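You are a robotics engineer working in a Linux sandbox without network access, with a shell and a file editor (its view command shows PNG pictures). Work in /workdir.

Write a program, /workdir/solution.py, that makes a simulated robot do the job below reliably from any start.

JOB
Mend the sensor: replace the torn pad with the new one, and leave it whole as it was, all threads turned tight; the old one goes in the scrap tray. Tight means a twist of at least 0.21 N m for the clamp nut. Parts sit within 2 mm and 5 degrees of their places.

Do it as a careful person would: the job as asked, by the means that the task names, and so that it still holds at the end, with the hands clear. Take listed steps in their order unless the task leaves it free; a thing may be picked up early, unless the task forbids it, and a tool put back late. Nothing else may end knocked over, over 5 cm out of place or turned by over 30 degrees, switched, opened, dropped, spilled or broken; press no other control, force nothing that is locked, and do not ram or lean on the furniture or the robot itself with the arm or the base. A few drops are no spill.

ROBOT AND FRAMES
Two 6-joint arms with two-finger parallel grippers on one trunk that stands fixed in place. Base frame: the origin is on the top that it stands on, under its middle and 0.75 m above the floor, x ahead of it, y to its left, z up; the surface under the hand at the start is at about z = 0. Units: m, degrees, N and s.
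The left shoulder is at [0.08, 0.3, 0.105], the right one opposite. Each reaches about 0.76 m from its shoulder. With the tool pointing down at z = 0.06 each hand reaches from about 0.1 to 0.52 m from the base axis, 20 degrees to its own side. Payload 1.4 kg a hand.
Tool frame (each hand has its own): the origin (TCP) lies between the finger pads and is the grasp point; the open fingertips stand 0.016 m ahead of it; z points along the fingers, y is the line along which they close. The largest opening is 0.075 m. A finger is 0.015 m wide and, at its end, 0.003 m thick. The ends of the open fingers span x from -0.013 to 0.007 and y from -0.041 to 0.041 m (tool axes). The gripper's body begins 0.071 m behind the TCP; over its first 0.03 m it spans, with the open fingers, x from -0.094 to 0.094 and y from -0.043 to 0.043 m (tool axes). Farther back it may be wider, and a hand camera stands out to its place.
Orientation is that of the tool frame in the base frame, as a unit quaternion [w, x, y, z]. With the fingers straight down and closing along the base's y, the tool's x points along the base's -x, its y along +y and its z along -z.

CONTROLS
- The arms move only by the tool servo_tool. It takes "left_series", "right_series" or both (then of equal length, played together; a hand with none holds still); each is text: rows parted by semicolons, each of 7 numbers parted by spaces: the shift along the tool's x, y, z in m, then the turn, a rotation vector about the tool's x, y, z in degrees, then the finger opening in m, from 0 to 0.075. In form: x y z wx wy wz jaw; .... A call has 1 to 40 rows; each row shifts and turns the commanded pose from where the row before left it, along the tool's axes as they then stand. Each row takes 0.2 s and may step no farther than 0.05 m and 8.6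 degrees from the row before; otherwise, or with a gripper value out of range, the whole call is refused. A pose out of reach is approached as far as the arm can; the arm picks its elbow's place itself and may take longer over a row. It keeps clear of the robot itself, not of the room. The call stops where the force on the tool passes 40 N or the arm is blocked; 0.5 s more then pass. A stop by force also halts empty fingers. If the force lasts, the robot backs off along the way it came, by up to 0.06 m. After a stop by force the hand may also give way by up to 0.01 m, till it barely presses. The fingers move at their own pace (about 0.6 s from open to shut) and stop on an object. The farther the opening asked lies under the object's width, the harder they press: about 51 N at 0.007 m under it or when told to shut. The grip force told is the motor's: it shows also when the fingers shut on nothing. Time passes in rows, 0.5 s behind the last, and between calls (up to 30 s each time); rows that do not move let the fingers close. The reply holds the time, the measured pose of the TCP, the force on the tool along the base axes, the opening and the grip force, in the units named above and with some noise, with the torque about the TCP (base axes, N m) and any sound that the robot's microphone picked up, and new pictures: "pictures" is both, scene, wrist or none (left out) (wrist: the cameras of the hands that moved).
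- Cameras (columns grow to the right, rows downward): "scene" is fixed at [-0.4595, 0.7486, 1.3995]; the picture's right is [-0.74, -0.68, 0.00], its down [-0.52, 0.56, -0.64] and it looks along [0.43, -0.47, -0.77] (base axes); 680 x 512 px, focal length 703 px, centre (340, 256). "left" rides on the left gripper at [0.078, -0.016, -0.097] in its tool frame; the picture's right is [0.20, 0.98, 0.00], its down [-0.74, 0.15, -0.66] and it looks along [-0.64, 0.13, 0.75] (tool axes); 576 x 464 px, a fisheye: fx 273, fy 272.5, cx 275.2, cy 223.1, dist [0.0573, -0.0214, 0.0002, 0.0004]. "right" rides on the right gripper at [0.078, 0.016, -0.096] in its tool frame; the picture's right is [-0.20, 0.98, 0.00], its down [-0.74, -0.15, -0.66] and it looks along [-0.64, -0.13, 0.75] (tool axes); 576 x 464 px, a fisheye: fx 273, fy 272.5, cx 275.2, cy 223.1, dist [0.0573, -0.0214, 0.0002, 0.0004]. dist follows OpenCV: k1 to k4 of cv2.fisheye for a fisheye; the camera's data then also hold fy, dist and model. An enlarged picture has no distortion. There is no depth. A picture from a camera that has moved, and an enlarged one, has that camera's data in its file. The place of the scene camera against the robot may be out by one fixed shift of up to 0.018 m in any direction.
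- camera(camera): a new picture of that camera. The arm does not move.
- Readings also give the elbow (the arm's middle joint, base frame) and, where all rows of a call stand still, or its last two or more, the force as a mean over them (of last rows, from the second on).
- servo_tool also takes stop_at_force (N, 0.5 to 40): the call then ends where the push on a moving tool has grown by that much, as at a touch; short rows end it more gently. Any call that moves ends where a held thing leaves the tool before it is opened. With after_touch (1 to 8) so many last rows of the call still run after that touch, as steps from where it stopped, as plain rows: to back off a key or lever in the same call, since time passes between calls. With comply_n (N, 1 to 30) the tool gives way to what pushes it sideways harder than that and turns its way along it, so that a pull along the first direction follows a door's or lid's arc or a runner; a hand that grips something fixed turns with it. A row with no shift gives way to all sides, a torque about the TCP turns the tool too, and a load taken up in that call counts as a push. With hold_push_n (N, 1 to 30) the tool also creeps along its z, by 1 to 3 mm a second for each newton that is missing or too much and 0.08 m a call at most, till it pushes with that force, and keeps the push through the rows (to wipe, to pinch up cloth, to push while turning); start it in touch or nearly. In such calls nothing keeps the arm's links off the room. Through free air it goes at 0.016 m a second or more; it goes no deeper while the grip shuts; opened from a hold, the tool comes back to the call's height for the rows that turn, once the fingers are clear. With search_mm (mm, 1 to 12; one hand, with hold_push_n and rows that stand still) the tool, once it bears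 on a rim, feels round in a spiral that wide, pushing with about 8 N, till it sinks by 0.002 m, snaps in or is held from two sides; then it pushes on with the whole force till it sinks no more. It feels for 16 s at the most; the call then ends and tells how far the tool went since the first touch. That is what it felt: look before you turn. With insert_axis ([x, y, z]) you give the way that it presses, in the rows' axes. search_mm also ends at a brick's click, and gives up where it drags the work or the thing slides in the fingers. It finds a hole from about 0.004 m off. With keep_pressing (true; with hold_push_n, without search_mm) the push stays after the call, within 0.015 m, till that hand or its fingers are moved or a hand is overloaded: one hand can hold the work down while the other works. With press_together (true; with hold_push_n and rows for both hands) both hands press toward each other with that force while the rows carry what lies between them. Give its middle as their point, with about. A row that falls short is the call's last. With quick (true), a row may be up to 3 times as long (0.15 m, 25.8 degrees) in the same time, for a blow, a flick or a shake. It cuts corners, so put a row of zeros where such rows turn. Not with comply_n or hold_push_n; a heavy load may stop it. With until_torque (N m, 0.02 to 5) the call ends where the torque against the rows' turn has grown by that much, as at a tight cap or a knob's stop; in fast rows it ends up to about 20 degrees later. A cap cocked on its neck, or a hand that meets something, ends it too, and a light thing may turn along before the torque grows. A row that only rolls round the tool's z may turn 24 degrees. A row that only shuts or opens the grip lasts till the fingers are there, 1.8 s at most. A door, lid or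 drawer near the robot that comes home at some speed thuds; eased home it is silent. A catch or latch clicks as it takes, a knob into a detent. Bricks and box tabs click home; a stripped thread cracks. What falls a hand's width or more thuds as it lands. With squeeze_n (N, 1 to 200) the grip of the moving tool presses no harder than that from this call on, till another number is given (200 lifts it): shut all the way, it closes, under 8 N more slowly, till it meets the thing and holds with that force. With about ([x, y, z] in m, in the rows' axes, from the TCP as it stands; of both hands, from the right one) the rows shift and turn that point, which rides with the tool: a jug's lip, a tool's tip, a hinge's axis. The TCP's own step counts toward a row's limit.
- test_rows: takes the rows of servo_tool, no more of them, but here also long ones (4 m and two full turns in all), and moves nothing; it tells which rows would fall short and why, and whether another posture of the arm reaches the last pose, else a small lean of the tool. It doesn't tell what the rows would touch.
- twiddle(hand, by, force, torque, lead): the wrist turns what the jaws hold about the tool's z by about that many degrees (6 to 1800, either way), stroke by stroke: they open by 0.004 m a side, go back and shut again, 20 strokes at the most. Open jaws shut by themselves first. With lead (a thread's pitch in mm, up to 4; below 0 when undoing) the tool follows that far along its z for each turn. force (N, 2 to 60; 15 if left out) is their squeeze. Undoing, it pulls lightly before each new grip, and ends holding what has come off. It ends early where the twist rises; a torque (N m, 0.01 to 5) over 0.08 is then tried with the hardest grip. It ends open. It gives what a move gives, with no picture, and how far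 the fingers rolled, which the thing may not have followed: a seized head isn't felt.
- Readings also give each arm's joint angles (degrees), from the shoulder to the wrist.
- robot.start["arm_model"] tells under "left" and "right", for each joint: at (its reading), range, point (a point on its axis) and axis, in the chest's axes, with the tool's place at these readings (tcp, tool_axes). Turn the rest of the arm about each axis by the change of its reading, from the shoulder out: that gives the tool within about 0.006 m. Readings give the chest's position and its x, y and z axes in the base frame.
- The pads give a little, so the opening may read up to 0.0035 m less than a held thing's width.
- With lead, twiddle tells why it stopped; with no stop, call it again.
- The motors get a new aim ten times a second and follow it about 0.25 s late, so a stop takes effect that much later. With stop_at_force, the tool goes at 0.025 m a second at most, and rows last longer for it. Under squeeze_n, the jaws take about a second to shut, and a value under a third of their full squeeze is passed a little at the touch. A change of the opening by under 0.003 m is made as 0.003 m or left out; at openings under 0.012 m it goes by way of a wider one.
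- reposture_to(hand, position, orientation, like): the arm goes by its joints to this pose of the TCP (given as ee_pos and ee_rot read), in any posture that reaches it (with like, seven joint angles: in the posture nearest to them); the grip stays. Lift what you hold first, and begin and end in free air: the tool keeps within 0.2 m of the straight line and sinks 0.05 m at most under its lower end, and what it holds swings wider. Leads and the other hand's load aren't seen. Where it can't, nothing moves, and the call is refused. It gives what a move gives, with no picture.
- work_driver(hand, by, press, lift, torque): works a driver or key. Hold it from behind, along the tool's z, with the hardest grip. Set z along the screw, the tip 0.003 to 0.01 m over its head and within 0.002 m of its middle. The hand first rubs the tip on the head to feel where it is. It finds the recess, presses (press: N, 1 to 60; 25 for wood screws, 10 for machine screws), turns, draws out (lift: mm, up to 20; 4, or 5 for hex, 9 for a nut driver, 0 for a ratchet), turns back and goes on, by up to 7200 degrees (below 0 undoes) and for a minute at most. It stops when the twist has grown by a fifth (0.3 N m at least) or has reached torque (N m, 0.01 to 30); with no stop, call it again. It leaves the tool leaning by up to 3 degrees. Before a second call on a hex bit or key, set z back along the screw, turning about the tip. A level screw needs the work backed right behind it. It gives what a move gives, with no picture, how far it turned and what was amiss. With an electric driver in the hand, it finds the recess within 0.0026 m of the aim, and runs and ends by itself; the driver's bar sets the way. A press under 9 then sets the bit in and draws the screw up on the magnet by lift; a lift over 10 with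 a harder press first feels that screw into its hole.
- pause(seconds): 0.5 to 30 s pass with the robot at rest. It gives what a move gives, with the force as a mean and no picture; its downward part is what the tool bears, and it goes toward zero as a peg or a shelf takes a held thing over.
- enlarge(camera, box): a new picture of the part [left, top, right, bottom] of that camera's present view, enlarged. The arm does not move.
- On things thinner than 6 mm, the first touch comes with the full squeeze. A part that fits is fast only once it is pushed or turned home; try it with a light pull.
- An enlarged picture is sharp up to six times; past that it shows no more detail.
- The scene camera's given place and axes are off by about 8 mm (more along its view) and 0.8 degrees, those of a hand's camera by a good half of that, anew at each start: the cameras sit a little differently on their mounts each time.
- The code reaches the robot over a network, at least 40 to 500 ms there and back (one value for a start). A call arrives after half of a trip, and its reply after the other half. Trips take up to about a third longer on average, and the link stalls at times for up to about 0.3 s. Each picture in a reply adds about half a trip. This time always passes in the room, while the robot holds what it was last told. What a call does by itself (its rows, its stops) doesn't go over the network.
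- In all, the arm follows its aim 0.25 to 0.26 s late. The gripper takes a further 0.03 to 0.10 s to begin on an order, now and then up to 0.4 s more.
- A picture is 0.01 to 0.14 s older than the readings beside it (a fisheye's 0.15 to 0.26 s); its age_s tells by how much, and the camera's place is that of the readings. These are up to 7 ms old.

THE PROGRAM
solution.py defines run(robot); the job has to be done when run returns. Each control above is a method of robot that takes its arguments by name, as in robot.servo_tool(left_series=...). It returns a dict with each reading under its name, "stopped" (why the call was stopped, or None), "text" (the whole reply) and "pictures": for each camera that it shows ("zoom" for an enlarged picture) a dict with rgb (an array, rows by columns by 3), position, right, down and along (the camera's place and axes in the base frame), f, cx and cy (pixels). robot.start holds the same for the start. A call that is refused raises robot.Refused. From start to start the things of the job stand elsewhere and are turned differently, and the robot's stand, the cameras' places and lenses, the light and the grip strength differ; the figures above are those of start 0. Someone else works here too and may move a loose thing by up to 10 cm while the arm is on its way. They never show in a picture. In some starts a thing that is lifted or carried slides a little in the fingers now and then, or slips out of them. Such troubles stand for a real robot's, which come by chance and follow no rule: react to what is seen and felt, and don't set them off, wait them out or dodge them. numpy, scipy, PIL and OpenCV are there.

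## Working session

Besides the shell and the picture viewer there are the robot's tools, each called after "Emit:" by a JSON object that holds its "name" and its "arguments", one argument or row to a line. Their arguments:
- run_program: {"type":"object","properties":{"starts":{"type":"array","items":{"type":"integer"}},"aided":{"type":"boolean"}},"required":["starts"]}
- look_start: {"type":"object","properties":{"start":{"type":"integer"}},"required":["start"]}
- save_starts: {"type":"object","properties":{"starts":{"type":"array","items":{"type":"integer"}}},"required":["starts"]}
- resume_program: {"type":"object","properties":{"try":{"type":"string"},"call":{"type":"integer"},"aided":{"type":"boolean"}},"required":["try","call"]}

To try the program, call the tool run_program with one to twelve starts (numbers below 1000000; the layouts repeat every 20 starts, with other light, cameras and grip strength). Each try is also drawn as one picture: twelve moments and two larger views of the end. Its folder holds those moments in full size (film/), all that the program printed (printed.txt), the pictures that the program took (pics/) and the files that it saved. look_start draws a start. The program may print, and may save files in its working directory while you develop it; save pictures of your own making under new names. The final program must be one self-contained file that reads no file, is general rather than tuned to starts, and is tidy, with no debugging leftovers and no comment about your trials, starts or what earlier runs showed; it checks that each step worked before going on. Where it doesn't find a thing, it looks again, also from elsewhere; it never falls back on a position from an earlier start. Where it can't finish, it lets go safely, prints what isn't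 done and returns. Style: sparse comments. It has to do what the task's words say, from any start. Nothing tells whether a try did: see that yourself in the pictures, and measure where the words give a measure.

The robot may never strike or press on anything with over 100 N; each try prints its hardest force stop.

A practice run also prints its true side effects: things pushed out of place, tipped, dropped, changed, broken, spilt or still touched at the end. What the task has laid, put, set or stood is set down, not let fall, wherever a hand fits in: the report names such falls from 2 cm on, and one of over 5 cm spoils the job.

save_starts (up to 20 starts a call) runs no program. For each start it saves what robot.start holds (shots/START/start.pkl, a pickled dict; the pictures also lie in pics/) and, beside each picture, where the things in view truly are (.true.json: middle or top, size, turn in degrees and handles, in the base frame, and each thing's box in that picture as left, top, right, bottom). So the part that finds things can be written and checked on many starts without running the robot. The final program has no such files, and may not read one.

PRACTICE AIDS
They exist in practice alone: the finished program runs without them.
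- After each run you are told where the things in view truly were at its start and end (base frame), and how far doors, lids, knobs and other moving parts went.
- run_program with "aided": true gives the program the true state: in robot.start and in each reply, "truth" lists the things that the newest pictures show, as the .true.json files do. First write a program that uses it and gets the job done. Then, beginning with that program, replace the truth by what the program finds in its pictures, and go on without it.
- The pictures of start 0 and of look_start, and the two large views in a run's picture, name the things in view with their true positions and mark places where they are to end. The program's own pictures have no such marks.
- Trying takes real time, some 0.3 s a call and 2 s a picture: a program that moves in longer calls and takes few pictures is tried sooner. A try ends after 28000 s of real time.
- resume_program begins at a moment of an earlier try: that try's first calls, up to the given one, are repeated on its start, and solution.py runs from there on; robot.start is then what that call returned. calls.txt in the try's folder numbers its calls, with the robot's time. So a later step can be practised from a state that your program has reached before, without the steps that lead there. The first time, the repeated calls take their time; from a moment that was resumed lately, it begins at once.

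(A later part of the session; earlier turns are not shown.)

```bash
cd /workdir; cat src/40_hand.py src/50_things.py
```

```text
# ---------------------------------------------------------------- one arm

JOINTS = [0, 1, 3, 4, 5, 6]
OPEN, TRAVEL = 0.075, 0.118
SLACK = np.repeat([1.5 * MM, 1.2 * DEG], 3)
STICTION = np.radians([0.7, 0.7, 0.7, 1.5, 1.5, 2.5])


class Hand:
    """Moves one arm in the frame of the table, correcting its readings by what its camera saw."""

    def __init__(self, robot, name):
        self.robot, self.name = robot, name
        start, model = robot.start, robot.start['arm_model'][name]
        chest = pose(start['chest position'], np.array(start['chest axes']).T)
        self.zero = np.radians(model['at'])[JOINTS]
        self.limits = np.radians(model['range'])[JOINTS]
        self.points = apply(chest, model['point'])[JOINTS]
        self.axes = unit(np.array(model['axis'])[JOINTS] @ chest[:3, :3].T)
        self.tool = chest @ pose(model['tcp'], Rotation.from_matrix(np.array(model['tool_axes']).T).as_matrix())
        self.base = self.points[0, :2]
        self.errors, self.offset, self.sightings = np.zeros(10), np.zeros(6), []
        self.note(start)
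        self.command, self.jaw, self.held = self.read, OPEN, None
        self.drag = {way: deque([2.5], 3) for way in (-1, 1)}
        self.roll_drag = deque([0.1], 9)
        self.home = self.facing((self.base[0] + 0.16, self.base[1] * 1.45, 0.16))
        self.lens = Picture(start['pictures'][name])
        self.given_mount = self.mount = inv(self.read) @ self.lens.given

    def note(self, reply):
        q = reply[self.name + '_ee_rot']
        self.read = pose(reply[self.name + '_ee_pos'], Rotation.from_quat([*q[1:], q[0]]).as_matrix())
        self.width, self.squeeze = reply[self.name + '_width'], reply[self.name + '_grip_force']
        self.force = np.array(reply[self.name + '_contact_force'])
        self.torque = np.array(reply[self.name + '_torque'])
        return reply

    def chain(self, joints):
        """The tool's pose and the Jacobian at the TCP."""
        T, axes, points = np.eye(4), [], []
        for axis, point, turn in zip(self.axes, self.points, joints - self.zero):
            axes.append(T[:3, :3] @ axis)
            points.append(apply(T, point))
            R = cv2.Rodrigues(axis * turn)[0]
            T = T @ pose(point - R @ point, R)
        T = T @ self.tool
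        return T, np.c_[np.cross(axes, T[:3, 3] - np.array(points)), axes].T

    def azimuth(self, T):
        return np.arctan2(*(T[:2, 3] - self.base)[::-1]) / DEG

    def room(self, T):
        """How far the wrist keeps from the arm's base."""
        return np.linalg.norm(apply(T, [0, 0, -0.19])[:2] - self.base)

    def facing(self, p, roll=0.0):
        """Fingers down at a point, with the wrist turned from its middle by roll."""
        return downward(p, self.azimuth(pose(p)) + roll)

    def solve(self, T):
        joints = self.zero.copy()
        joints[0] = self.azimuth(T) * DEG * np.sign(self.axes[0, 2])
        joints[5] = wrap(heading(T) - self.azimuth(T)) * DEG * np.sign(self.axes[5, 2])
        for _ in range(30):
            now, J = self.chain(joints)
            miss = difference(T, now)
            if abs(miss).max() < 1e-6:
                return joints
            step = np.linalg.solve(J.T @ J + 1e-6 * np.eye(6), J.T @ miss)
            joints = joints + step / max(1.0, abs(step).max() / 0.4)
        return None

    def modelled(self, joints, errors):
        return pose(errors[6:9], yaw=errors[9] / DEG) @ self.chain(joints + errors[:6])[0]

    def corrected(self, joints):
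        return displaced(self.modelled(joints, self.errors), self.offset)

    @property
    def pose(self):
        return self.corrected(self.solve(self.read))

    @property
    def aim(self):
        return self.corrected(self.solve(self.command))

    def joints_for(self, T):
        joints = self.solve(inv(pose(self.errors[6:9], yaw=self.errors[9] / DEG)) @ displaced(T, -self.offset))
        return None if joints is None else joints - self.errors[:6]

    def margin(self, T):
        """Degrees left to the nearest joint limit."""
        joints = self.joints_for(T)
        if joints is None:
            return -90.0
        return min((joints - self.limits[:, 0]).min(), (self.limits[:, 1] - joints).min()) / DEG

    def leaned(self, T, angle):
        """T with the fingers swung away from the arm's base."""
        axis = apply(pose(yaw=self.azimuth(T)), [0, -1, 0])
        return displaced(T, np.r_[0, 0, 0, axis * angle * DEG])

    def command_for(self, T):
        """The command that brings the tool to T, leaning outward where the wrist cannot bend enough."""
        for _ in range(25):
            joints = self.joints_for(T)
            excess = 10.0 if joints is None else (joints[3] - self.limits[3, 1]) / DEG + 2
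            if excess <= 0:
                break
            T = self.leaned(T, excess * 0.4 + 0.05)
        if self.margin(T) < 1.2:
            raise Failed('a place is out of the %s arm\'s reach' % self.name)
        return self.chain(joints)[0]

    def learn(self, picture, T, place):
        """Refit the joints' errors to a thing at a known place, seen at T; the rest becomes an offset."""
        seen = place @ inv(T) @ inv(self.mount)
        others = [item for item in self.sightings if abs(item[0] - picture.joints).max() > 6 * DEG]
        self.sightings = others[-11:] + [(picture.joints, seen)]
        sigma = np.repeat([1 * MM, 0.35 * DEG], 3)
        prior = np.r_[[2.5 * DEG] * 6, 15 * MM, 15 * MM, 2 * MM, 3 * DEG]

        def misfit(errors):
            return np.concatenate([difference(tool, self.modelled(joints, errors)) / sigma
                                   for joints, tool in self.sightings] + [errors / prior])
        self.errors = least_squares(misfit, self.errors, x_scale=prior, max_nfev=4).x
        self.offset = difference(seen, self.modelled(picture.joints, self.errors))
        picture.pose = seen @ self.mount

    def send(self, commands, **options):
        """Play commanded poses as rows."""
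        rows, last = [], self.command
        for T in commands:
            x, first = untwist(inv(last) @ T), last
            n = int(max(np.linalg.norm(x[:3]) / 0.045, np.linalg.norm(x[3:]) / DEG / (24 if options.get('quick') else 8.4))) + 1
            for k in range(1, n + 1):
                row = untwist(inv(last) @ first @ twist(x * k / n))
                rows.append(' '.join('%.6f' % v for v in (*row[:3], *row[3:] / DEG, self.jaw)))
                last = first @ twist(x * k / n)
        for first in range(0, len(rows), 40):
            reply = self.note(self.robot.servo_tool(**{self.name + '_series': ';'.join(rows[first:first + 40])}, **options))
            self.command = self.read if reply['stopped'] else last
            if self.held and not self.gripping:
                part, self.held = self.held, None
                part.pose, part.doubted = self.pose @ part.hold, True
                raise Retry('the %s slipped out of the fingers' % part.name)
            if reply['stopped']:
                raise Retry('the %s arm was stopped: %s' % (self.name, reply['stopped']))

    @property
    def gripping(self):
        return self.width > self.jaw + 0.6 * MM and self.squeeze > 3

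    def line(self, start, goal, step):
        """Poses along a line that bends round the arm's base; the wrist turns the way that its joint allows."""
        first, last = (pose(yaw=-self.azimuth(T)) @ pose(R=T[:3, :3]) for T in (start, goal))
        roll = heading(last) - heading(first)
        lean = untwist(inv(pose(yaw=roll) @ first) @ last)[3:]
        shift, nearest = (goal - start)[:3, 3], min(0.2, self.room(start), self.room(goal))
        n = int(max(np.linalg.norm(shift) / step, np.hypot(roll, np.linalg.norm(lean) / DEG) / 7.5)) + 1
        path = []
        for k in np.arange(1, n + 1) / n:
            p = start[:3, 3] + shift * k
            T = pose(p, yaw=self.azimuth(pose(p)) + roll * k) @ first @ twist(np.r_[0, 0, 0, lean * k])
            for _ in range(3):
                T[:2, 3] += unit(p[:2] - self.base) * max(nearest - self.room(T), 0.0)
            path.append(T)
        return path

    def follow(self, path, **options):
        self.send([self.command_for(T) for T in path], **options)

    def move(self, goal, step=0.03, rest=2, raised=lambda T: T):
        """Move through free air. What the arm then lacks, beyond its slack, is booked to the command."""
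        shift = difference(goal, self.aim)[:3]
        self.follow([raised(T) for T in self.line(self.aim, goal, step)] + [goal] * rest)
        lag = untwist(inv(self.command) @ self.read)
        self.command = self.command @ twist(lag - np.clip(lag, -SLACK, SLACK))
        if abs(shift[2]) > max(0.008, 2 * np.hypot(*shift[:2])):
            self.drag[np.sign(shift[2])].append(-np.sign(shift[2]) * self.force[2])

    def travel(self, goal, floor=lambda T: TRAVEL):
        """Straight up, across no lower than floor tells for each pose, and straight down."""
        def raised(T):
            return lifted(T, max(floor(T) - T[2, 3], 0))
        if np.linalg.norm(difference(goal, self.aim) * [1, 1, 0, 0.05, 0.05, 0.05]) > 0.02:
            if floor(self.aim) > self.aim[2, 3] + 3 * MM:
                self.move(raised(self.aim), 0.008, 1)
            self.move(raised(goal), 0.02 if self.held else 0.03, 2, raised)
            if goal[2, 3] >= floor(goal):
                return
        self.move(goal, 0.008)

    def withdraw(self):
        if np.linalg.norm((self.aim - self.home)[:3, 3]) > 0.04:
            self.travel(self.home)

    def nudge(self, x):
        """Shift and turn the command by x, given in the table's axes."""
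        goal = displaced(self.aim, x)
        self.follow(self.line(self.aim, goal, 0.003) + [goal])

    def settle(self, T, within=0.5 * MM, tries=6):
        """Close in on T against the joints' friction, but not against something under the fingers."""
        for _ in range(tries):
            x = difference(T, self.pose)
            if self.force[2] > np.median(self.drag[-1]) + 9:
                self.nudge([0, 0, np.clip(-x[2], 0.003, 0.008), 0, 0, 0])
                break
            if np.linalg.norm(x[:3]) < within and np.linalg.norm(x[3:]) < 0.3 * DEG + within * 8:
                break
            if np.linalg.norm(difference(self.aim, self.pose)[:3]) > 10 * MM:
                raise Retry('the %s hand met something' % self.name)
            self.nudge(x * 0.9)

    def close_in(self, T):
        """Come to T as if from above, so that friction holds each joint back as it will on the way down."""
        goal = displaced(self.aim, difference(T, self.pose))
        joints, above = (self.solve(self.command_for(lifted(goal, dz))) for dz in (0, 3 * MM))
        away = above + np.where(above > joints - 0.03 * DEG, STICTION, -STICTION)
        away = np.clip(away, self.limits[:, 0] + DEG, self.limits[:, 1] - DEG)
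        self.send([self.chain(joints + (away - joints) * k)[0] for k in (0.5, 1, 1, 0.6, 0.3, 0.1, 0, 0)])

    def feel(self, way, limit, step=2 * MM):
        """Go up (1) or down (-1) until something holds the hand back; tells whether it did."""
        start, behind = self.pose[2, 3], 0.0
        while way * (self.pose[2, 3] - start) < limit:
            z = self.pose[2, 3]
            self.nudge([0, 0, way * step, 0, 0, 0])
            behind = max(behind + step - way * (self.pose[2, 3] - z), 0.0)
            if behind > 8 * MM or behind > 1.2 * MM and -way * self.force[2] > np.median(self.drag[way]) + 4:
                return True
        return False

    def wiggle(self, centre, radius):
        """Rub a circle round a pose, turning to and fro, at the present height."""
        centre = lifted(centre, self.aim[2, 3] - centre[2, 3])
        path = [displaced(centre, radius * np.array([np.cos(a), np.sin(a), 0, 0, 0, 14 * np.sin(0.6 * a)]))
                for a in np.arange(14) * np.pi / 4]
        self.follow(path + [centre, centre])

    def relax(self):
        """Take the sideways strain off what the hand holds."""
        self.nudge(difference(self.pose, self.aim) * [0.7, 0.7, 0.4, 0.5, 0.5, 0.5])

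    def viewpoint(self, point, height=0.16):
        """A tool pose from which the camera has a free view of a point."""
        azimuth, distance = self.azimuth(pose(point)), np.linalg.norm(point[:2] - self.base)
        radius = np.clip(distance - 0.02, 0.17, 0.35)
        lean = np.arctan2(distance - radius + 0.08, height + 0.1 - point[2]) / DEG - 27
        return self.leaned(self.facing(apply(pose((*self.base, 0), yaw=azimuth), [radius, 0, height])), max(lean, 0))

    def grip(self, jaw):
        self.jaw = jaw
        self.send([self.command])

    def look(self, point=None, radius=None):
        """A picture from the hand's camera, enlarged to the surroundings of a point if one is given."""
        if point is None:
            data = self.robot.camera(camera=self.name)['pictures'][self.name]
        else:
            P = apply(inv(self.pose @ self.mount), point)
            half = np.clip(self.lens.f[0] * radius / np.linalg.norm(P), 50, 180)
            middle = np.clip(self.lens.project(P), half, self.lens.size - half)
            box = [int(v) for v in (*(middle - half), *(middle + half))]
            data = self.robot.enlarge(camera=self.name, box=box)['pictures']['zoom']
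        return self.prepare(data)

    def prepare(self, data):
        picture = Picture(data)
        picture.joints = self.solve(self.read)
        picture.pose = self.corrected(picture.joints) @ self.mount
        for hull in (on_finger(FINGER_HULL, -1, self.width), on_finger(FINGER_HULL, 1, self.width), GRIPPER_HULL):
            picture.block(apply(inv(self.mount), np.array(hull) * MM))
        return picture

    def find_fingers(self):
        """Tell from the fingers' outlines how the camera sits on the hand."""
        picture = self.look(apply(self.pose, [0, 0, 0.005]), 0.06)
        picture.blocked[:] = 0
        model, guess = finger_model(self.width), inv(self.given_mount)
        starts = [guess @ pose(np.array([x, y, z]) * MM)
                  for x, z in ((0, 0), (4, 4), (-4, -4), (4, -4), (-4, 4)) for y in (-4, 0, 4)]
        rough = max((Match(picture, model, T, spread(5, 5, 0.05, 0.05), (14, 7, 3)) for T in starts), key=lambda m: m.quality)
        match = Match(picture, model, rough.T, spread(3, 3, 0.3, 0.3), (4, 2, 2))
        if match.quality < 0.7:
            return False
        self.mount = inv(match.T)
        return True


# ---------------------------------------------------------------- the things

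class Thing:
    """Found roughly by a template on a plan view, then exactly by its edges. Its origin is at its foot.

    levels are the heights at which it may stand, rough is how far off the template may be (mm).
    """
    levels, yaws, rough, view, enough = (0,), range(0, 180, 6), 22, 0.075, (0.62, 35)
    pose, seated, doubted = None, False, False

    def __init__(self, name, shape):
        self.name, self.shape = name, shape

    def middle(self, T):
        return apply(T, [0, 0, self.shape.top * 0.7])

    def candidates(self, picture, sensor):
        found = []
        for level in self.levels:
            plan = Plan(picture, level * MM + self.shape.top)
            found += [(score, lifted(T, -self.shape.top))
                      for score, T in plan.peaks(self.feature(plan), self.template, self.yaws)]
        return self.distinct(picture, found)

    def distinct(self, picture, found):
        """Of scored poses, the best four that lie apart in the picture."""
        kept = []
        for _, T in sorted(found, key=lambda item: -item[0]):
            ray = unit(self.middle(T) - picture.pose[:3, 3])
            if len(kept) < 4 and all(np.linalg.norm(ray - other) > 0.04 for _, other in kept):
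                kept.append((T, ray))
        return [T for T, _ in kept]

    def measure(self, picture, guess, doubt):
        """The pose in the camera's frame, or None. doubt tells how far off the guess may be (mm)."""
        best = self.match(picture, guess, doubt)
        return best.T if best.quality > self.enough[0] and best.count > self.enough[1] else None

    def match(self, picture, guess, doubt):
        T, model = inv(picture.pose) @ guess, self.model()
        pixels = doubt * MM * picture.f[0] / np.linalg.norm(T[:3, 3])
        reaches = [reach for reach in (24, 12) if reach < 1.5 * pixels] + [6, 3, 2]
        prior = spread(doubt, doubt, doubt / 3, doubt / 2)
        best = Match(picture, model, T, prior, reaches)
        for a in range(45, 360, 90):
            if best.quality < 0.85 or doubt > 10:
                start = T @ pose(apply(pose(yaw=a), [0.6 * doubt * MM, 0, 0]))
                best = max(best, Match(picture, model, start, prior, reaches), key=lambda m: m.count)
        while 0 < best.quality < 0.92:
            again = Match(picture, model, best.T, prior, reaches[-3:])
            if again.count < best.count + 3:
                break
            best = again
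        return best


class Tray(Thing):
    view = 0.13

    def __init__(self):
        super().__init__('scrap tray', Prism(140, 110, 8, 0, 25))

    def feature(self, plan):
        return plan.red()

    def template(self, xy):
        gap = self.shape.distance(xy) / MM
        return gap < -2, (gap > 4) & (gap < 15)

    def measure(self, picture, guess, doubt):
        plan = Plan(picture, self.shape.top * 0.6)
        score, T = max(plan.peaks(plan.red(), self.template, self.yaws, 0.4), key=lambda item: item[0], default=(0, None))
        return inv(picture.pose) @ lifted(T, -plan.height) if score > 0.45 else None


class Part(Thing):
    """A thing that is handled. grips maps the hand's turn on it to its width there.

    tip is the fingertips' height over its foot, squeeze how far under its width the jaws are sent,
    entry how far it sinks once it meets its seat, shifts how far from its middle it may be taken
    (all mm). turns are the ways round that it fits.
    """
    levels, turns, most_slant = (0, 15, 50), (0, 180), 30
    leans, shifts = (0, -8, 8, -15, 15, -22, 22), (0,)

    def __init__(self, name, shape, seat, seated=True):
        super().__init__(name, shape)
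        self.seat, self.seated, self.hold = pose(np.array(seat) * MM), seated, None
        self.attempts, self.misses = [], deque(maxlen=3)

    def grasps(self):
        """Poses of the tool on the part, each with the part's width there and a worth."""
        for shift, lean, (turn, width) in product(self.shifts, self.leans, self.grips.items()):
            tips = pose(np.array([shift, 0, self.tip + 6 * abs(np.sin(lean * DEG))]) * MM, yaw=turn) @ pitched(lean)
            worth = 1 / (1 + abs(lean) / 12 + abs(shift) / 20) / width
            yield tips @ DOWN @ pose((0, 0, -TIP * MM)), width * MM, worth

    def aim(self):
        """The least shift from the seat's middle that keeps away from the places where the part has missed."""
        shifts = [np.array([x, y, 0]) * 0.25 * MM for x, y in product(range(-12, 13), repeat=2)]
        return min((shift for shift in shifts if all(np.hypot(*(shift - miss)[:2]) > 1.6 * MM for miss in self.misses)),
                   key=np.linalg.norm)

    @property
    def slant(self):
        """The angle between the held part's axis and the hand's."""
        return tilt_of(DOWN @ self.hold)

    def lies(self):
        """The ways in which the held part may be set down on the origin, the best first."""
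        yield pose()

    def is_in(self, T):
        """Whether a held part, at a pose in the sensor's frame, has passed the rim of its seat."""
        return self.sits(T)

    def sits(self, T, slack=1.0):
        """Whether a pose in the sensor's frame is that of the part in its seat."""
        miss = (T - self.seat)[:3, 3] / MM
        return max(np.hypot(*miss[:2]) / 3, abs(miss[2]) / 2.3, tilt_of(T) / 3, abs(wrap(yaw_of(T), 180)) / 5) < slack


class Frame(Part):
    grips, tip, squeeze, entry = {0: 54, 180: 54}, 1.5, 4.0, STUD_TOP - BODY_TOP
    shifts = (0, -15, 15, -30, 30)

    def __init__(self):
        super().__init__('clamp frame', Prism(120, 54, 3, 0, FRAME_HEIGHT), (0, 0, BODY_TOP))

    def model(self):
        return frame_model()

    def feature(self, plan):
        return plan.blue()

    def template(self, xy):
        gap, window = self.shape.distance(xy) / MM, Prism(42, 32, 0, 0, 0).distance(xy) / MM
        return (gap < -1) & (window > 1), (gap > 4) & (gap < 12) | (window < -3)


class Nut(Part):
    """engaged counts its turns on the stud."""
    grips, tip, squeeze, entry = dict.fromkeys(range(0, 360, 30), 27.5), 3.0, 3.5, STUD_TOP - THREAD_TOP
    turns, leans, most_slant, rough, view = range(0, 360, 30), (0,), 7, 12, 0.06
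    rests = [pose(), pitched(180)] + [pose(yaw=yaw) @ pitched(tilt) for tilt in (39, 90) for yaw in range(0, 360, 20)]

    def __init__(self, side):
        super().__init__('clamp nut', disc(28, 0, NUT_HEIGHT), (side * STUD_X, 0, FRAME_TOP))
        self.tight = False

    @property
    def engaged(self):
        return (THREAD_TOP - self.seat[2, 3] / MM) / THREAD_PITCH

    @engaged.setter
    def engaged(self, turns):
        self.seat[2, 3] = (THREAD_TOP - turns * THREAD_PITCH) * MM

    def is_in(self, T):
        return self.sits(T) and T[2, 3] < (THREAD_TOP + 1.4) * MM

    def sits(self, T, slack=1.0):
        miss = (T - self.seat)[:3, 3] / MM
        return max(np.hypot(*miss[:2]), abs(miss[2]) * 0.8, tilt_of(T) / 5) < 2.5 * slack

    def model(self):
        return nut_model()

    def outlines(self, picture, height, centre, radius):
        return Plan(picture, height).outlines(self.model(), self.rests, self.middle(pose()), centre[:2], radius)

    def candidates(self, picture, sensor):
        on_top = self.outlines(picture, (FRAME_TOP + 12) * MM, sensor.pose[:3, 3], 0.075)
        return self.distinct(picture, on_top + self.outlines(picture, 0.018, picture.pose[:3, 3], 0.28))

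    def measure(self, picture, guess, doubt):
        """Less is asked of a match that bears out a close guess."""
        match = self.match(picture, guess, doubt)
        T = picture.pose @ match.T
        expected = doubt < self.rough and np.linalg.norm(self.middle(T) - self.middle(guess)) < 0.01 and tilt_of(inv(guess) @ T) < 20
        return match.T if match.quality > (0.52 if expected else 0.67) and match.count > 50 else None

    def match(self, picture, guess, doubt):
        """A loose nut may lie otherwise than guessed. Its turn about its own axis stays that of the guess."""
        def better(best, middle, turns, reaches):
            starts = [inv(picture.pose) @ pose(middle) @ turn @ pose(-self.middle(pose())) for turn in turns]
            others = sorted((Match(picture, self.model(), T, spread(6, 6, 6, 1), reaches) for T in starts), key=lambda m: m.score)
            others += [Match(picture, self.model(), other.T, spread(4, 4, 10, 1), (8, 5, 3, 2)) for other in others[-5:]]
            return max([best] + others, key=lambda m: m.score + 0.01 * (m is best))

        best, middle = super().match(picture, guess, doubt), self.middle(guess)
        if self.seated:
            return best
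        if best.score < 0.7:
            found = sorted(self.outlines(picture, middle[2], middle, 0.012 + doubt * MM), key=lambda item: item[0])
            middle = np.mean([self.middle(T) for _, T in found[-6:]] or [middle], 0)
            best = better(best, middle, self.rests, (24, 16, 8, 2))
        best = better(best, self.middle(picture.pose @ best.T), self.rests if best.score < 0.7 else self.rests[:2], (16, 8, 4, 2))
        best.T = best.T @ pose(yaw=-yaw_of(inv(guess) @ picture.pose @ best.T))
        return best

    @property
    def tipped(self):
        return not self.seated and tilt_of(self.pose) > 20

    def grasps(self):
        """A nut that has tipped over is taken with the hand leaning toward its top."""
        if not self.tipped:
            yield from super().grasps()
            return
        middle, tilt = self.middle(self.pose), tilt_of(self.pose)
        height = (middle[2] - apply(self.pose, self.shape.corners())[:, 2].min()) / MM
        for yaw in range(0, 360, 20) if tilt > 150 else [np.arctan2(self.pose[1, 2], self.pose[0, 2]) / DEG]:
            for lean in range(38, 33 if tilt > 150 else -12, -3):
                depth = min((height - 2 - 6 * abs(np.sin(lean * DEG))) / np.cos(lean * DEG), 7)
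                for turn in (0, 180):
                    T = pose(middle, yaw=yaw) @ pitched(lean) @ pose(yaw=turn) @ DOWN @ pose((0, 0, (depth - TIP) * MM))
                    yield inv(self.pose) @ T, self.grips[0] * MM, np.exp(-abs(tilt - lean) / 25)

    def lies(self):
        """What the hand cannot set upright, it sets down less tipped than it was."""
        for tilt in range(0, int(min(self.slant, 108)) + 1, 3):
            for way in {tilt, -tilt}:
                T = pose(R=(inv(self.hold) @ pitched(way) @ self.hold)[:3, :3])
                if tilt_of(T @ inv(self.hold) @ DOWN) < 41:
                    yield pose((*-self.middle(T)[:2], -apply(T, self.shape.corners())[:, 2].min())) @ T


class Pad(Part):
    grips, tip, squeeze, entry = {0: 30, 90: 40, 180: 30, 270: 40}, 9.0, 3.2, BODY_TOP - POCKET_FLOOR
    rough, view = 50, 0.038

    def __init__(self, torn):
        super().__init__('torn pad' if torn else 'new pad', Prism(50, 40, 0, 0, PAD_HEIGHT), (0, 0, POCKET_FLOOR), torn)
        self.torn = torn

    def candidates(self, picture, sensor):
        """Places that tile the view: the dots show only in an enlarged picture."""
        ahead = pose((*picture.pose[:2, 3], 0), yaw=np.arctan2(picture.pose[1, 2], picture.pose[0, 2]) / DEG)
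        return [ahead @ pose((x, y, 0.008)) for x in (0.11, 0.0) for y in (0, -0.12, 0.12)]

    def measure(self, picture, guess, doubt):
        near = inv(picture.pose) @ guess
        for T in pads_in(picture, guess[2, 3] + PAD_HEIGHT * MM, near if doubt < 5 else None):
            place = picture.pose @ T
            if self.is_torn(picture, T) == self.torn and tilt_of(place) < 40 and abs(place[2, 3] - guess[2, 3]) < 0.06:
                return T if T[:3, 0] @ near[:3, 0] > 0 else T @ pose(yaw=180)
        return None

    @staticmethod
    def is_torn(picture, T):
        """A tear shows between the dots as a streak that is darker than both its sides."""
        ij = np.moveaxis(np.mgrid[-1.5:2, -2.5:2.6:0.2], 0, -1)
        P = np.dstack([ij * DOT_PITCH, np.full(ij.shape[:2], PAD_HEIGHT)]) * MM
        shade = np.log(picture.sample(picture.project(apply(T, P))).mean(-1) + 10)
        return np.median((np.minimum(shade[:, :-8], shade[:, 8:]) - shade[:, 4:-4]).max(1)) > 0.3


class Sensor(Thing):
    view, enough = 0.09, (0.47, 80)

    def __init__(self, frame, nuts):
        super().__init__('sensor', Prism(120, 54, 3, 0, FRAME_TOP))
        self.frame, self.nuts = frame, nuts

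    def model(self):
        model = base_model(bare=not self.frame.seated) + Model([], [Prism(40, 30, 3, BODY_TOP, POCKET_FLOOR + PAD_HEIGHT)])
        if self.frame.seated:
            model += frame_model(BODY_TOP, 0.4, holes=False)
        for nut in self.nuts:
            x = nut.seat[0, 3] / MM
            if not nut.seated:
                model += stud_model(FRAME_TOP if self.frame.seated else BODY_TOP, x)
            elif abs(nut.engaged - THREAD_TURNS) < 0.01:
                model += nut_model(FRAME_TOP, x)
            else:
                model += Model([], [disc(29, FRAME_TOP, THREAD_TOP + NUT_HEIGHT, (x, 0))])
        return model

    def feature(self, plan):
        return plan.blue() if self.frame.seated else plan.dark()

    def template(self, xy):
        if self.frame.seated:
            return self.frame.template(xy)
        gap = self.shape.distance(xy) / MM
        return (gap < -3) & (abs(xy[..., 0]) > 0.027), (gap > 10) & (gap < 22)
```

```bash
cd /workdir; cat src/60_job.py
```

```text
# ---------------------------------------------------------------- the job

LOOKOUTS = [np.array([x, y, 0.0]) for x in (0.2, 0.36) for y in (0, 0.17, -0.17, 0.34, -0.34, 0.48, -0.48)]
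GRID = np.moveaxis(np.mgrid[0:400, -440:440], 0, -1) * CELL
NUT_OPEN, NUT_LIGHT, NUT_FIRM = 0.046, 0.025, 0.018
FREE_TURNS, TIGHT = 5.7, 0.42


class Job:
    def __init__(self, robot):
        self.hands = [Hand(robot, name) for name in ('left', 'right')]
        self.frame, self.nuts, self.old, self.new = Frame(), [Nut(-1), Nut(1)], Pad(torn=True), Pad(torn=False)
        self.sensor, self.tray = Sensor(self.frame, self.nuts), Tray()
        self.things = [self.sensor, self.tray, self.frame, *self.nuts, self.old, self.new]
        self.bare, self.checked = np.zeros(GRID.shape[:2], bool), False

    def place(self, thing):
        return self.sensor.pose @ thing.seat if thing.seated else thing.pose

    def holder(self, part):
        return next((hand for hand in self.hands if hand.held is part), None)

    def lying(self, but=None):
        return [thing for thing in self.things
                if thing is not but and thing.pose is not None and not thing.seated and not self.holder(thing)]

    @staticmethod
    def nearest(hands, T):
        return sorted(hands, key=lambda hand: np.linalg.norm(T[:2, 3] - hand.base))

    def go(self, hand, goal):
        for other in self.hands:
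            if other is not hand:
                other.withdraw()
        hand.travel(goal, lambda T: self.floor(hand.held, T))

    def floor(self, part, T):
        """The least height for a travelling hand. A part is carried low, except over the sensor."""
        if part is None:
            return TRAVEL
        P = apply(inv(self.sensor.pose) @ T, np.vstack([apply(part.hold, part.shape.corners()), WRIST]))
        return T[2, 3] + (np.interp(BODY.distance(P[:, :2]), [0.035, 0.075], [0.084, 0.042]) - P[:, 2]).max()

    # ------------------------------------------------------------ looking

    def look(self, hand, thing=None, guess=None, doubt=0):
        picture = hand.look() if thing is None else hand.look(thing.middle(guess), thing.view + doubt * MM)
        if hand.held and hand.held is not thing:
            picture.block(apply(inv(hand.mount) @ hand.held.hold, hand.held.shape.corners()), 8)
        for part in self.lying() if thing is self.sensor else ():
            if isinstance(part, Part) and self.in_the_way(part):
                picture.block(apply(inv(picture.pose) @ part.pose, part.shape.corners()), 8)
        if isinstance(thing, Part) and self.hidden(thing, guess, picture.pose):
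            picture.block(apply(inv(picture.pose) @ self.sensor.pose, self.sensor.shape.corners()))
        return picture

    def hidden(self, part, T, camera):
        """The share of a part at T that lies behind the sensor for a camera."""
        P, eye = apply(inv(self.sensor.pose) @ T, part.shape.corners()), (inv(self.sensor.pose) @ camera)[:3, 3]
        return self.sensor.shape.hides(P, eye, -3 * MM).mean() if P[:, 2].mean() < 0.035 else 0.0

    def see(self, hand, thing, guess, doubt):
        picture = self.look(hand, thing, guess, doubt)
        return picture, thing.measure(picture, guess, doubt)

    def spot(self, hand, thing, guess, doubt):
        """The picture and the thing's pose in it, if it shows the thing at a likely place."""
        picture, T = self.see(hand, thing, guess, doubt)
        return (picture, T) if T is not None and self.is_likely(thing, picture.pose @ T) else None

    def survey(self, hand, view):
        """Take a wide picture and note where the table is bare."""
        self.go(hand, view)
        picture = self.look(hand)
        if hand.sightings:
            plan = Plan(picture, 0.0)
            ij = ((plan.xy - GRID[0, 0]) / CELL).round().astype(int)
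            known = plan.seen & ((ij >= 0) & (ij < self.bare.shape)).all(-1)
            self.bare[tuple(ij[known].T)] = plan.bare()[known]
        return picture

    def views(self, hand, point, height):
        """Poses that show a point from the front and from either side."""
        front = hand.viewpoint(point, height)
        return [front] + [T for T in (front @ pose(yaw=-75), front @ pose(yaw=75)) if self.ease(hand, T, lift=0.0) > 0]

    def search(self, thing, near, hands):
        """Look from one place after another, the nearest first."""
        for point in [near] + sorted(LOOKOUTS, key=lambda p: np.linalg.norm(p - near)):
            hand = self.nearest(hands, pose(point))[0]
            for view in self.views(hand, point, 0.14) if point is near and isinstance(thing, Part) else [hand.viewpoint(point)]:
                for guess in thing.candidates(self.survey(hand, view), self.sensor):
                    seen = self.spot(hand, thing, guess, thing.rough)
                    if seen and thing in self.nuts:
                        seen = self.confirm(hand, thing, seen[0].pose @ seen[1])
                    if seen:
                        return hand, *seen
        raise Failed('the %s is nowhere to be seen' % thing.name)

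    def confirm(self, hand, nut, T):
        """What seems to be a nut must show at the same place in a closer view of its face."""
        def worth(view):
            camera = view @ hand.mount
            return min(abs(unit((camera - T)[:3, 3]) @ T[:3, 2]), 0.6) - self.hidden(nut, T, camera)
        self.go(hand, max(self.views(hand, nut.middle(T), TRAVEL), key=worth))
        seen = self.spot(hand, nut, T, nut.rough)
        return seen if seen and np.linalg.norm(nut.middle(seen[0].pose @ seen[1]) - nut.middle(T)) < 0.016 else None

    def is_likely(self, thing, T):
        """Rule out the other nut, and pictures of a part, which seem to lie far off, afloat or under the table."""
        if not isinstance(thing, Part):
            return True
        if thing in self.nuts and (T[0, 3] > 0.48 or any(
                nut is not thing and np.linalg.norm((self.place(nut) - T)[:2, 3]) < 0.017 for nut in self.nuts)):
            return False
        P = apply(inv(self.sensor.pose) @ T, thing.shape.corners())
        return -0.018 < P[:, 2].min() < (0.085 if PLATE.distance(P[:, :2]).min() < 0 else 0.03)

    def find(self, thing, near):
        hand, picture, T = self.search(thing, np.array([*near[:2], 0.0]), self.hands)
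        thing.doubted = False
        if thing is self.sensor:
            return self.learn(hand, picture, T)
        thing.pose, thing.seated = picture.pose @ T, False
        if isinstance(thing, Part) and self.in_the_way(thing, 0.03):
            if np.linalg.norm((thing.pose - self.sensor.pose @ thing.seat)[:2, 3]) < 0.012:
                self.go(hand, hand.facing((*thing.pose[:2, 3], TRAVEL)))
            self.inspect(hand, thing)

    def learn(self, hand, picture, T):
        """Take in a sighting of the sensor: a small miss is the arm's, a large one means that it was moved."""
        known = self.sensor.pose
        if known is not None and (picture.pose @ T)[:3, 0] @ known[:3, 0] < 0:
            T = T @ pose(yaw=180)
        yaw = yaw_of(picture.pose @ T)
        seen = pose((*(picture.pose[:3, 3] - apply(pose(yaw=yaw), inv(T)[:3, 3]))[:2], 0), yaw=yaw)
        limit = 0.05 if not hand.sightings else 0.02 if len(hand.sightings) < 4 else 0.01
        if known is None or np.linalg.norm(difference(seen, known) * [1, 1, 0, 0, 0, 0.12]) > limit:
            self.sensor.pose = seen
        hand.learn(picture, T, self.sensor.pose)
        return self.sensor.pose is known

    def sight(self, hand):
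        """Correct the hand's pose by the sensor."""
        for doubt in (6, 20):
            picture, T = self.see(hand, self.sensor, self.sensor.pose, doubt)
            if T is not None and self.learn(hand, picture, T):
                return
            if T is not None:
                raise Retry('the sensor has been moved')
        self.sensor.doubted = True
        raise Retry('the sensor is not where it was')

    def locate(self, hand, thing, doubts=(8, 20)):
        """Measure a thing anew where it is thought to be; tells how far off that was."""
        guess = self.place(thing)
        for doubt in doubts:
            seen = self.spot(hand, thing, guess, doubt)
            if seen:
                thing.pose, thing.doubted = seen[0].pose @ seen[1], False
                return np.linalg.norm((thing.pose - guess)[:2, 3])
        thing.pose, thing.seated, thing.doubted = guess, False, True
        raise Retry('the %s is not where it was' % thing.name)

    def inspect(self, hand, part, slack=1.0):
        """Tell by sight whether a part is in its seat."""
        self.sight(hand)
        self.locate(hand, part)
        part.seated = part.sits(inv(self.sensor.pose) @ part.pose, slack)
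        return part.seated

    def check_hold(self, hand):
        """Measure how the part lies in the fingers."""
        part = hand.held
        for doubt in (4, 12):
            _, T = self.see(hand, part, hand.pose @ part.hold, doubt)
            if T is not None:
                part.hold = hand.mount @ T
                return True
        return False

    # ------------------------------------------------------------ planning

    def clearance(self, points, part):
        """The least sideways distance (mm) of points from the things that reach up to them, the part aside."""
        solids = [(thing.pose, thing.shape) for thing in self.lying(part) if thing is not self.sensor]
        solids += [(self.sensor.pose, solid) for solid in [PLATE] + self.sensor.model().solids]
        gaps = [1.0]
        for T, solid in solids:
            low = points[points[:, 2] < apply(T, solid.corners())[:, 2].max()]
            gaps += list(solid.distance(apply(inv(T), low)[:, :2]))
        return min(gaps) / MM

    def ease(self, hand, T, part=None, lift=0.02):
        """How well the hand can work at a pose, in degrees left to its joints; below zero it cannot."""
        wrist = apply(T, WRIST) - [0, 0, 0.009]
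        if wrist[:, 2].min() < 0 or np.hypot(*wrist[:, :2].T).min() < 0.05 or not 0.15 < hand.room(T) < 0.62:
            return -1.0
        ease = min(hand.margin(T) - 3, hand.margin(lifted(T, lift)) + 1, 15)
        if ease <= 0 or wrist[:, 2].min() < 0.08 and self.clearance(wrist, part) < 10:
            return -1.0
        return ease / (1 + 20 * max((wrist[:, 0] - 0.39 - np.minimum(0.6 * wrist[:, 2], 0.05)).max(), 0))

    def ease_of_taking(self, hand, T, part, width):
        ease = self.ease(hand, T, part)
        ease *= 0.3 ** sum(other is hand and gap_between(T, tried) < 0.03 for other, tried in part.attempts)
        if ease > 0 and not part.seated:
            fingers = np.vstack([on_finger(FINGER_HULL, side, width + 0.017) * MM for side in (-1, 1)])
            ease = min(ease, max(self.clearance(apply(T, fingers), part), 0.1))
            ease *= 1 - 0.95 * self.hidden(part, part.pose, lifted(T, 0.03) @ hand.mount)
        return ease

    def plan(self, part, hands, goals=()):
        """The best hand, tool pose and width for taking a part to one of the goals, or None."""
        best, choice = 0.0, None
        for grasp, width, worth in part.grasps():
            for hand in self.nearest(hands, self.place(part)):
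                if 15 * worth > best:
                    ease = self.ease_of_taking(hand, self.place(part) @ grasp, part, width)
                    if goals and ease * worth > best:
                        ease = min(ease, max(self.ease(hand, goal @ grasp, part) for goal in goals))
                    if ease * worth > best:
                        best, choice = ease * worth, (hand, self.place(part) @ grasp, width)
        return choice

    def choose(self, part):
        choice = self.plan(part, self.hands)
        if choice is None:
            raise Failed('the %s is out of reach' % part.name)
        return choice

    def best_goal(self, hand, goals):
        """Of the poses for the held part, the index of the one that suits the arm best, or None."""
        tools = [goal @ inv(hand.held.hold) for goal in goals]
        eases = [self.ease(hand, T) - abs(wrap(heading(T) - hand.azimuth(T))) / 1000 for T in tools]
        return int(np.argmax(eases)) if max(eases) > -0.5 else None

    def free_spot(self, hands, part):
        """The nearest bare place to the sensor where the hands can put a part and take it again."""
        free = self.bare & (PLATE.distance(apply(inv(self.sensor.pose), np.dstack([GRID, 0 * self.bare]))[..., :2]) > 0.02)
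        for thing in self.lying(part):
            free &= thing.shape.distance(apply(inv(thing.pose), np.dstack([GRID, 0 * self.bare]))[..., :2]) > 0.02
        room = cv2.distanceTransform(free.astype(np.uint8), cv2.DIST_L2, 5) * CELL - np.linalg.norm(part.shape.half)
        good = (room > 0.008) & (np.linalg.norm(GRID, axis=-1) > 0.18) & (GRID[..., 0] > 0.13) & (GRID[..., 0] < 0.37)
        for hand in hands:
            reach = np.linalg.norm(GRID - hand.base, axis=-1)
            good &= (reach > 0.18) & (reach < (0.34 if len(hands) == 1 else 0.43))
        cost = np.linalg.norm(GRID - self.sensor.pose[:2, 3], axis=-1) - 4 * np.minimum(room, 0.03)
        return GRID[good][cost[good].argmin()] if good.any() else None

    # ------------------------------------------------------------ handling

    def take(self, part, hand, goal, width):
        hand.jaw = width + 0.017
        part.attempts.append((hand, goal))
        for height in (0.045, 0.02):
            self.go(hand, lifted(goal, height))
            if part.seated:
                self.inspect(hand, part, 1.5)
            elif self.hidden(part, part.pose, hand.pose @ hand.mount) > 0.25:
                self.sight(hand)
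            else:
                self.locate(hand, part)
            goals = [self.place(part) @ grasp for grasp, across, _ in part.grasps() if across == width]
            shifts = [gap_between(T, goal) for T in goals]
            if min(shifts) > 0.02:
                raise Retry('the %s lies otherwise than it did' % part.name)
            goal = goals[np.argmin(shifts)]
        hand.move(goal, 0.004, 1)
        hand.settle(goal, 0.8 * MM)
        hand.grip(width - part.squeeze * MM)
        if not hand.gripping or hand.width > width + 0.003:
            hand.grip(width + 0.017)
            part.pose, part.doubted = self.place(part), True
            raise Retry('the fingers did not close on the %s' % part.name)
        caught, part.hold = self.in_the_way(part), inv(hand.pose) @ self.place(part)
        hand.held, part.seated, part.attempts = part, False, []
        part.misses.clear()
        if caught and hand.feel(1, (part.entry + 3) * MM, 3 * MM):
            hand.wiggle(hand.aim, 1.5 * MM)
            if hand.feel(1, (part.entry + 3) * MM):
                raise Failed('the %s is stuck' % part.name)

    def fetch(self, part, hands, goals):
        """Get a part into one of the hands that reaches one of the goals, by way of the other hand if need be."""
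        hand = self.holder(part)
< truncated lines 287-336 >
        for point in sorted(LOOKOUTS, key=lambda p: np.linalg.norm(p[:2] - near))[:6]:
            spot = self.free_spot(hands, part)
            self.survey(hand, hand.viewpoint(point if spot is None else np.r_[spot, 0]))
            if spot is not None and self.free_spot(hands, part) is not None:
                return
        raise Failed('there is no room for the %s' % part.name)

    def park(self, hand, hands):
        part = hand.held
        for _ in range(4):
            if self.free_spot(hands, part) is None:
                self.find_room(hand, hands, part)
            spot = self.free_spot(hands, part)
            if self.set_down(hand, (*spot, 0)):
                return
            self.bare[np.linalg.norm(GRID - spot, axis=-1) < 0.03] = False
        raise Failed('the %s could not be set down' % part.name)

    def insert(self, part, hands):
        """Bring a part into its seat and keep hold of it."""
        seats = [part.seat @ pose(yaw=turn) for turn in part.turns]
        hand = self.fetch(part, hands, [self.sensor.pose @ seat for seat in seats])
        best = self.best_goal(hand, [self.sensor.pose @ seat for seat in seats])
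        if best is None:
            raise Retry('the %s lies badly in the fingers' % part.name)
        seat = pose(part.aim()) @ seats[best]

        def tool(height):
            return lifted(self.sensor.pose @ seat, height * MM) @ inv(part.hold)

        def observe():
            if not self.check_hold(hand) or part.slant > part.most_slant:
                self.park(hand, [hand])
                raise Retry('the %s lies badly in the fingers' % part.name)
            self.sight(hand)
            return inv(self.sensor.pose) @ hand.pose @ part.hold

        for height in (STUD_TOP + 15 - part.seat[2, 3] / MM, part.entry + 7):
            self.go(hand, tool(height))
            observe()
        for count in range(6):
            hand.close_in(tool(part.entry + 3.5))
            corners = part.shape.corners()
            miss = apply(observe(), corners) - apply(lifted(seat, (part.entry + 3.5) * MM), corners)
            if abs(miss * [1, 1, 0.35]).max() < (0.45 + 0.08 * count) * MM:
                break
        lag = difference(hand.aim, hand.pose)
        for rubbing in (False, True):
            if rubbing:
                hand.wiggle(displaced(tool(0), lag), 1.6 * MM)
            hand.feel(-1, (part.entry + 8) * MM, 1.5 * MM)
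            seen = observe()
            if part.is_in(seen):
                return hand
            if not rubbing:
                part.misses.append((seen - part.seat)[:3, 3])
        raise Retry('the %s does not go in' % part.name)

    # ------------------------------------------------------------ threads

    def over_nut(self, hand, nut, roll, rise=0.0):
        """The hand on a nut, with the fingertips above the pad."""
        height = max(nut.seat[2, 3] / MM + nut.tip, POCKET_FLOOR + PAD_HEIGHT + 2) + TIP + rise
        return hand.facing((*(self.sensor.pose @ nut.seat)[:2, 3], height * MM), roll)

    def swing(self, hand, nut):
        """The widest range through which the hand can roll on a nut."""
        best, low = (0, 0), None
        for roll in range(-110, 111, 10):
            T = self.over_nut(hand, nut, roll)
            T[2, 3] = (THREAD_TOP + nut.tip + TIP) * MM
            if self.ease(hand, T, lift=0.0) <= 0:
                low = None
            elif low is None:
                low = roll
            elif roll - low > best[1] - best[0]:
                best = low, roll
        return best

    def hand_for(self, nut):
        hand = max(self.nearest(self.hands, self.sensor.pose @ nut.seat), key=lambda hand: np.ptp(self.swing(hand, nut)))
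        if np.ptp(self.swing(hand, nut)) < 30:
            raise Failed('a clamp nut is out of reach')
        return hand

    def reach_nut(self, nut, hand, way):
        """Put the open fingers round a nut, ready to undo it (way 1) or do it up (-1)."""
        first, last = self.swing(hand, nut)[::way]
        hand.jaw = NUT_OPEN
        for roll in (last, (first + last) / 2, first):
            self.go(hand, self.over_nut(hand, nut, roll, 24))
            self.sight(hand)
        hand.move(self.over_nut(hand, nut, first), 0.004)

    def stroke(self, hand, nut, end):
        """Roll the hand round a nut; if it grips, it follows the thread."""
        start = hand.aim
        roll = wrap(heading(start) - hand.azimuth(start))
        turns = (end - roll) / 360 * hand.gripping
        n, xy = int(abs(end - roll) / 12) + 1, self.place(nut)[:2, 3]
        done = np.minimum(np.arange(1, n + 2) / n, 1)
        if hand.gripping:
            rise = turns * THREAD_PITCH * MM * done
        else:
            rise = (self.over_nut(hand, nut, end, 3.5)[2, 3] - start[2, 3]) * np.minimum(6 * done, 1)
        nut.engaged = np.clip(nut.engaged - turns, 0.0, THREAD_TURNS)
        hand.follow([hand.facing((*xy, start[2, 3] + dz), roll + (end - roll) * k) for k, dz in zip(done, rise)], quick=True)

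    def regrip(self, hand, nut, roll, jaw):
        if hand.gripping:
            hand.grip(NUT_OPEN)
            self.stroke(hand, nut, roll)
        self.sight(hand)
        hand.settle(self.over_nut(hand, nut, roll), 1.2 * MM, 2)
        hand.grip(jaw)
        if not 0.0255 < hand.width < 0.03:
            hand.grip(NUT_OPEN)
            nut.pose, nut.doubted = self.place(nut), True
            raise Retry('the fingers did not close on a clamp nut')

    def comes_off(self, hand, nut):
        """Pull lightly on a nut. If it is free, it stays in the hand."""
        aim, nut.pose, nut.hold = hand.aim, self.place(nut), inv(hand.pose) @ self.place(nut)
        if hand.feel(1, 0.007):
            hand.follow([aim, aim])
            return False
        hand.held, nut.seated, nut.engaged = nut, False, 0.0
        return True

    def undo(self, nut, hand):
        first, last = self.swing(hand, nut)
        self.reach_nut(nut, hand, 1)
        nut.tight = False
        for count in range(int(12 * 360 / (last - first))):
            self.regrip(hand, nut, first, NUT_LIGHT if count else NUT_FIRM)
            self.stroke(hand, nut, last)
            if nut.engaged < 0.2 and self.comes_off(hand, nut):
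                return
        raise Failed('a clamp nut does not come off')

    def start_thread(self, nut, hand):
        """Give a nut its first turn on the stud, and try whether it has caught."""
        last, first = self.swing(hand, nut)
        self.stroke(hand, nut, last)
        while nut.engaged < 0.25:
            self.regrip(hand, nut, first, NUT_LIGHT)
            self.stroke(hand, nut, last)
        if self.comes_off(hand, nut):
            raise Retry('a clamp nut did not catch its thread')

    def do_up(self, nut, hand):
        """Run a nut down with a light grip, then tighten it in small steps with a firm one."""
        last, first = self.swing(hand, nut)
        while nut.engaged < FREE_TURNS - 0.05:
            self.regrip(hand, nut, first, NUT_LIGHT)
            self.stroke(hand, nut, max(last, first - (FREE_TURNS - nut.engaged) * 360))
            if hand.torque[2] > np.median(hand.roll_drag) + 0.2 and len(hand.roll_drag) > 3:
                break
            hand.roll_drag.append(hand.torque[2])
        for _ in range(int(720 / (first - last)) + 1):
            self.regrip(hand, nut, first, NUT_FIRM)
            roll, twisting = first, 0.0
            while roll > last and twisting < TIGHT:
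                roll -= 4 if twisting > 0.1 else 10
                self.stroke(hand, nut, roll)
                twisting = hand.torque[2] - np.median(hand.roll_drag)
            if twisting >= TIGHT:
                return
        raise Failed('a clamp nut does not get tight')

    # ------------------------------------------------------------ steps

    def wake(self, hand):
        """Tell how the hand's camera sits, and how the arm's readings err."""
        for point in sorted(LOOKOUTS, key=lambda p: np.linalg.norm(p[:2] - hand.base))[:5]:
            if hand.find_fingers():
                break
            self.go(hand, hand.viewpoint(point))
        else:
            raise Failed('the %s camera does not show the fingers' % hand.name)
        between = np.r_[np.mean([hand.base for hand in self.hands], 0) + [0.2, 0], 0]
        self.learn(*self.search(self.sensor, between if self.sensor.pose is None else self.sensor.pose[:3, 3], [hand]))
        for roll in (-55, 55):
            self.go(hand, hand.viewpoint(self.sensor.middle(self.sensor.pose), 0.135) @ pose(yaw=roll))
            self.sight(hand)

    def prepare(self):
        for hand in self.hands:
            hand.withdraw()
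        for hand in self.hands:
            if len(hand.sightings) < 3:
                self.wake(hand)
        for thing, hand in ((self.tray, self.hands[1]), (self.new, self.hands[0])):
            if thing.pose is None:
                self.find(thing, hand.base + [0.27, 0])

    def in_the_way(self, part, margin=0.003):
        if part.seated or self.holder(part):
            return True
        return PLATE.distance(apply(inv(self.sensor.pose) @ part.pose, part.shape.corners())[:, :2]).min() < margin

    def remove(self, part):
        if not self.holder(part):
            screwed = part.seated and part in self.nuts
            hand = self.hand_for(part) if screwed else self.choose(part)[0]
            self.find_room(hand, [hand], part)
            if screwed:
                self.undo(part, hand)
        hand = self.lift(part)
        self.park(hand, [hand])

    def scrapped(self):
        return not (self.old.seated or self.holder(self.old)) and \
            self.tray.shape.distance(apply(inv(self.tray.pose), self.old.pose[:3, 3])[:2]) < -0.022

    def scrap(self):
        goals = [self.tray.pose @ pose((0, 0, TRAY_FLOOR * MM), yaw=yaw) for yaw in range(0, 360, 45)]
        hand = self.fetch(self.old, self.hands, goals)
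        self.hover(hand, (*self.tray.pose[:2, 3], TRAY_FLOOR * MM), 0.038)
        if self.locate(hand, self.tray) > 0.025:
            raise Retry('the tray has been moved')
        if not self.set_down(hand, (*self.tray.pose[:2, 3], TRAY_FLOOR * MM)):
            raise Retry('the torn pad did not get down to the floor of the tray')
        self.check_tray()

    def check_tray(self):
        hand = self.nearest(self.hands, self.tray.pose)[0]
        self.go(hand, hand.viewpoint(self.tray.pose[:3, 3] * [1, 1, 0], TRAVEL))
        self.locate(hand, self.tray)
        self.locate(hand, self.old)

    def fit(self, part):
        hand = self.insert(part, self.hands)
        self.release(hand)
        part.seated = part.doubted = True
        if not self.inspect(hand, part):
            raise Retry('the %s is not in its seat' % part.name)

    def stand_up(self, nut):
        hand = self.holder(nut) or self.choose(nut)[0]
        self.find_room(hand, [hand], nut)
        self.park(self.lift(nut), [hand])

    def fasten(self, nut):
        hand = self.hand_for(nut)
        if nut.seated:
            self.reach_nut(nut, hand, -1)
            self.regrip(hand, nut, self.swing(hand, nut)[1], NUT_LIGHT)
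            hand.feel(-1, 0.005, 1.5 * MM)
        else:
            nut.engaged = 0.0
            self.insert(nut, [hand])
            hand.held, nut.seated = None, True
        if nut.engaged < 0.7:
            self.start_thread(nut, hand)
        self.do_up(nut, hand)
        hand.nudge([0, 0, 0, 0, 0, difference(hand.pose, hand.aim)[5]])
        hand.grip(NUT_OPEN)
        hand.move(lifted(hand.aim, 0.024), 0.005)
        nut.engaged = THREAD_TURNS
        if not self.inspect(hand, nut):
            raise Failed('a clamp nut jammed before it was down')
        nut.tight = True

    def check(self):
        """Look the finished work over."""
        self.check_tray()
        hand = self.nearest(self.hands, self.sensor.pose)[0]
        self.go(hand, hand.viewpoint(self.sensor.middle(self.sensor.pose), 0.125))
        self.inspect(hand, self.new, 1.5)
        self.checked = True

    def pending(self):
        """The steps that are left, in their order."""
        if self.new.pose is None:
            return [('find the parts and mend the sensor', self.prepare)]
        above = [*self.nuts, self.frame] if not self.new.seated else [] if self.frame.seated else self.nuts
        steps = [('take off the ' + part.name, self.remove, part) for part in above if self.in_the_way(part)]
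        if not self.scrapped():
            steps.append(('put the torn pad in the tray', self.scrap))
        for part in (self.new, self.frame):
            if not part.seated or part in above:
                steps.append(('fit the ' + part.name, self.fit, part))
        for nut in self.nuts:
            if nut.tipped:
                steps.append(('stand the %s up' % nut.name, self.stand_up, nut))
            if above or not nut.tight:
                steps.append(('tighten the ' + nut.name, self.fasten, nut))
        if steps or not self.checked:
            self.checked = False
            steps.append(('check the work', self.check))
        return steps

    def recover(self):
        """Free the fingers of a nut that is on its stud, and find what has gone astray."""
        for hand in self.hands:
            if hand.gripping and not hand.held:
                hand.grip(min(hand.width + 0.018, OPEN))
        for thing in self.things:
            if thing.doubted:
                self.find(thing, thing.pose[:2, 3])

    def leave(self):
        """Lay down what is still held and take the hands away."""
        for hand in self.hands:
            for action in (lambda: hand.held and self.park(hand, [hand]),
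                           lambda: hand.held and hand.feel(-1, 0.2, 4 * MM) and self.release(hand),
                           lambda: hand.held or hand.grip(min(max(hand.jaw, hand.width + 0.018 * hand.gripping), OPEN)),
                           hand.withdraw):
                try:
                    action()
                except Exception as trouble:
                    print('While leaving:', trouble)

    def mend(self):
        tries = Counter()
        try:
            while self.pending():
                try:
                    self.recover()
                    for words, step, *things in self.pending()[:1]:
                        tries[words] += 1
                        if tries[words] > 14:
                            raise Failed('a step went wrong again and again')
                        step(*things)
                except Retry as trouble:
                    print('Looking again:', trouble)
                    tries[None] += 1
                    if tries[None] > 40:
                        raise Failed('too much went wrong')
            print('The sensor is mended.')
        except Exception as trouble:
            print('Gave up: %s. Not done: %s.' % (trouble, ', '.join(step[0] for step in self.pending())))
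        self.leave()


def run(robot):
    Job(robot).mend()
```

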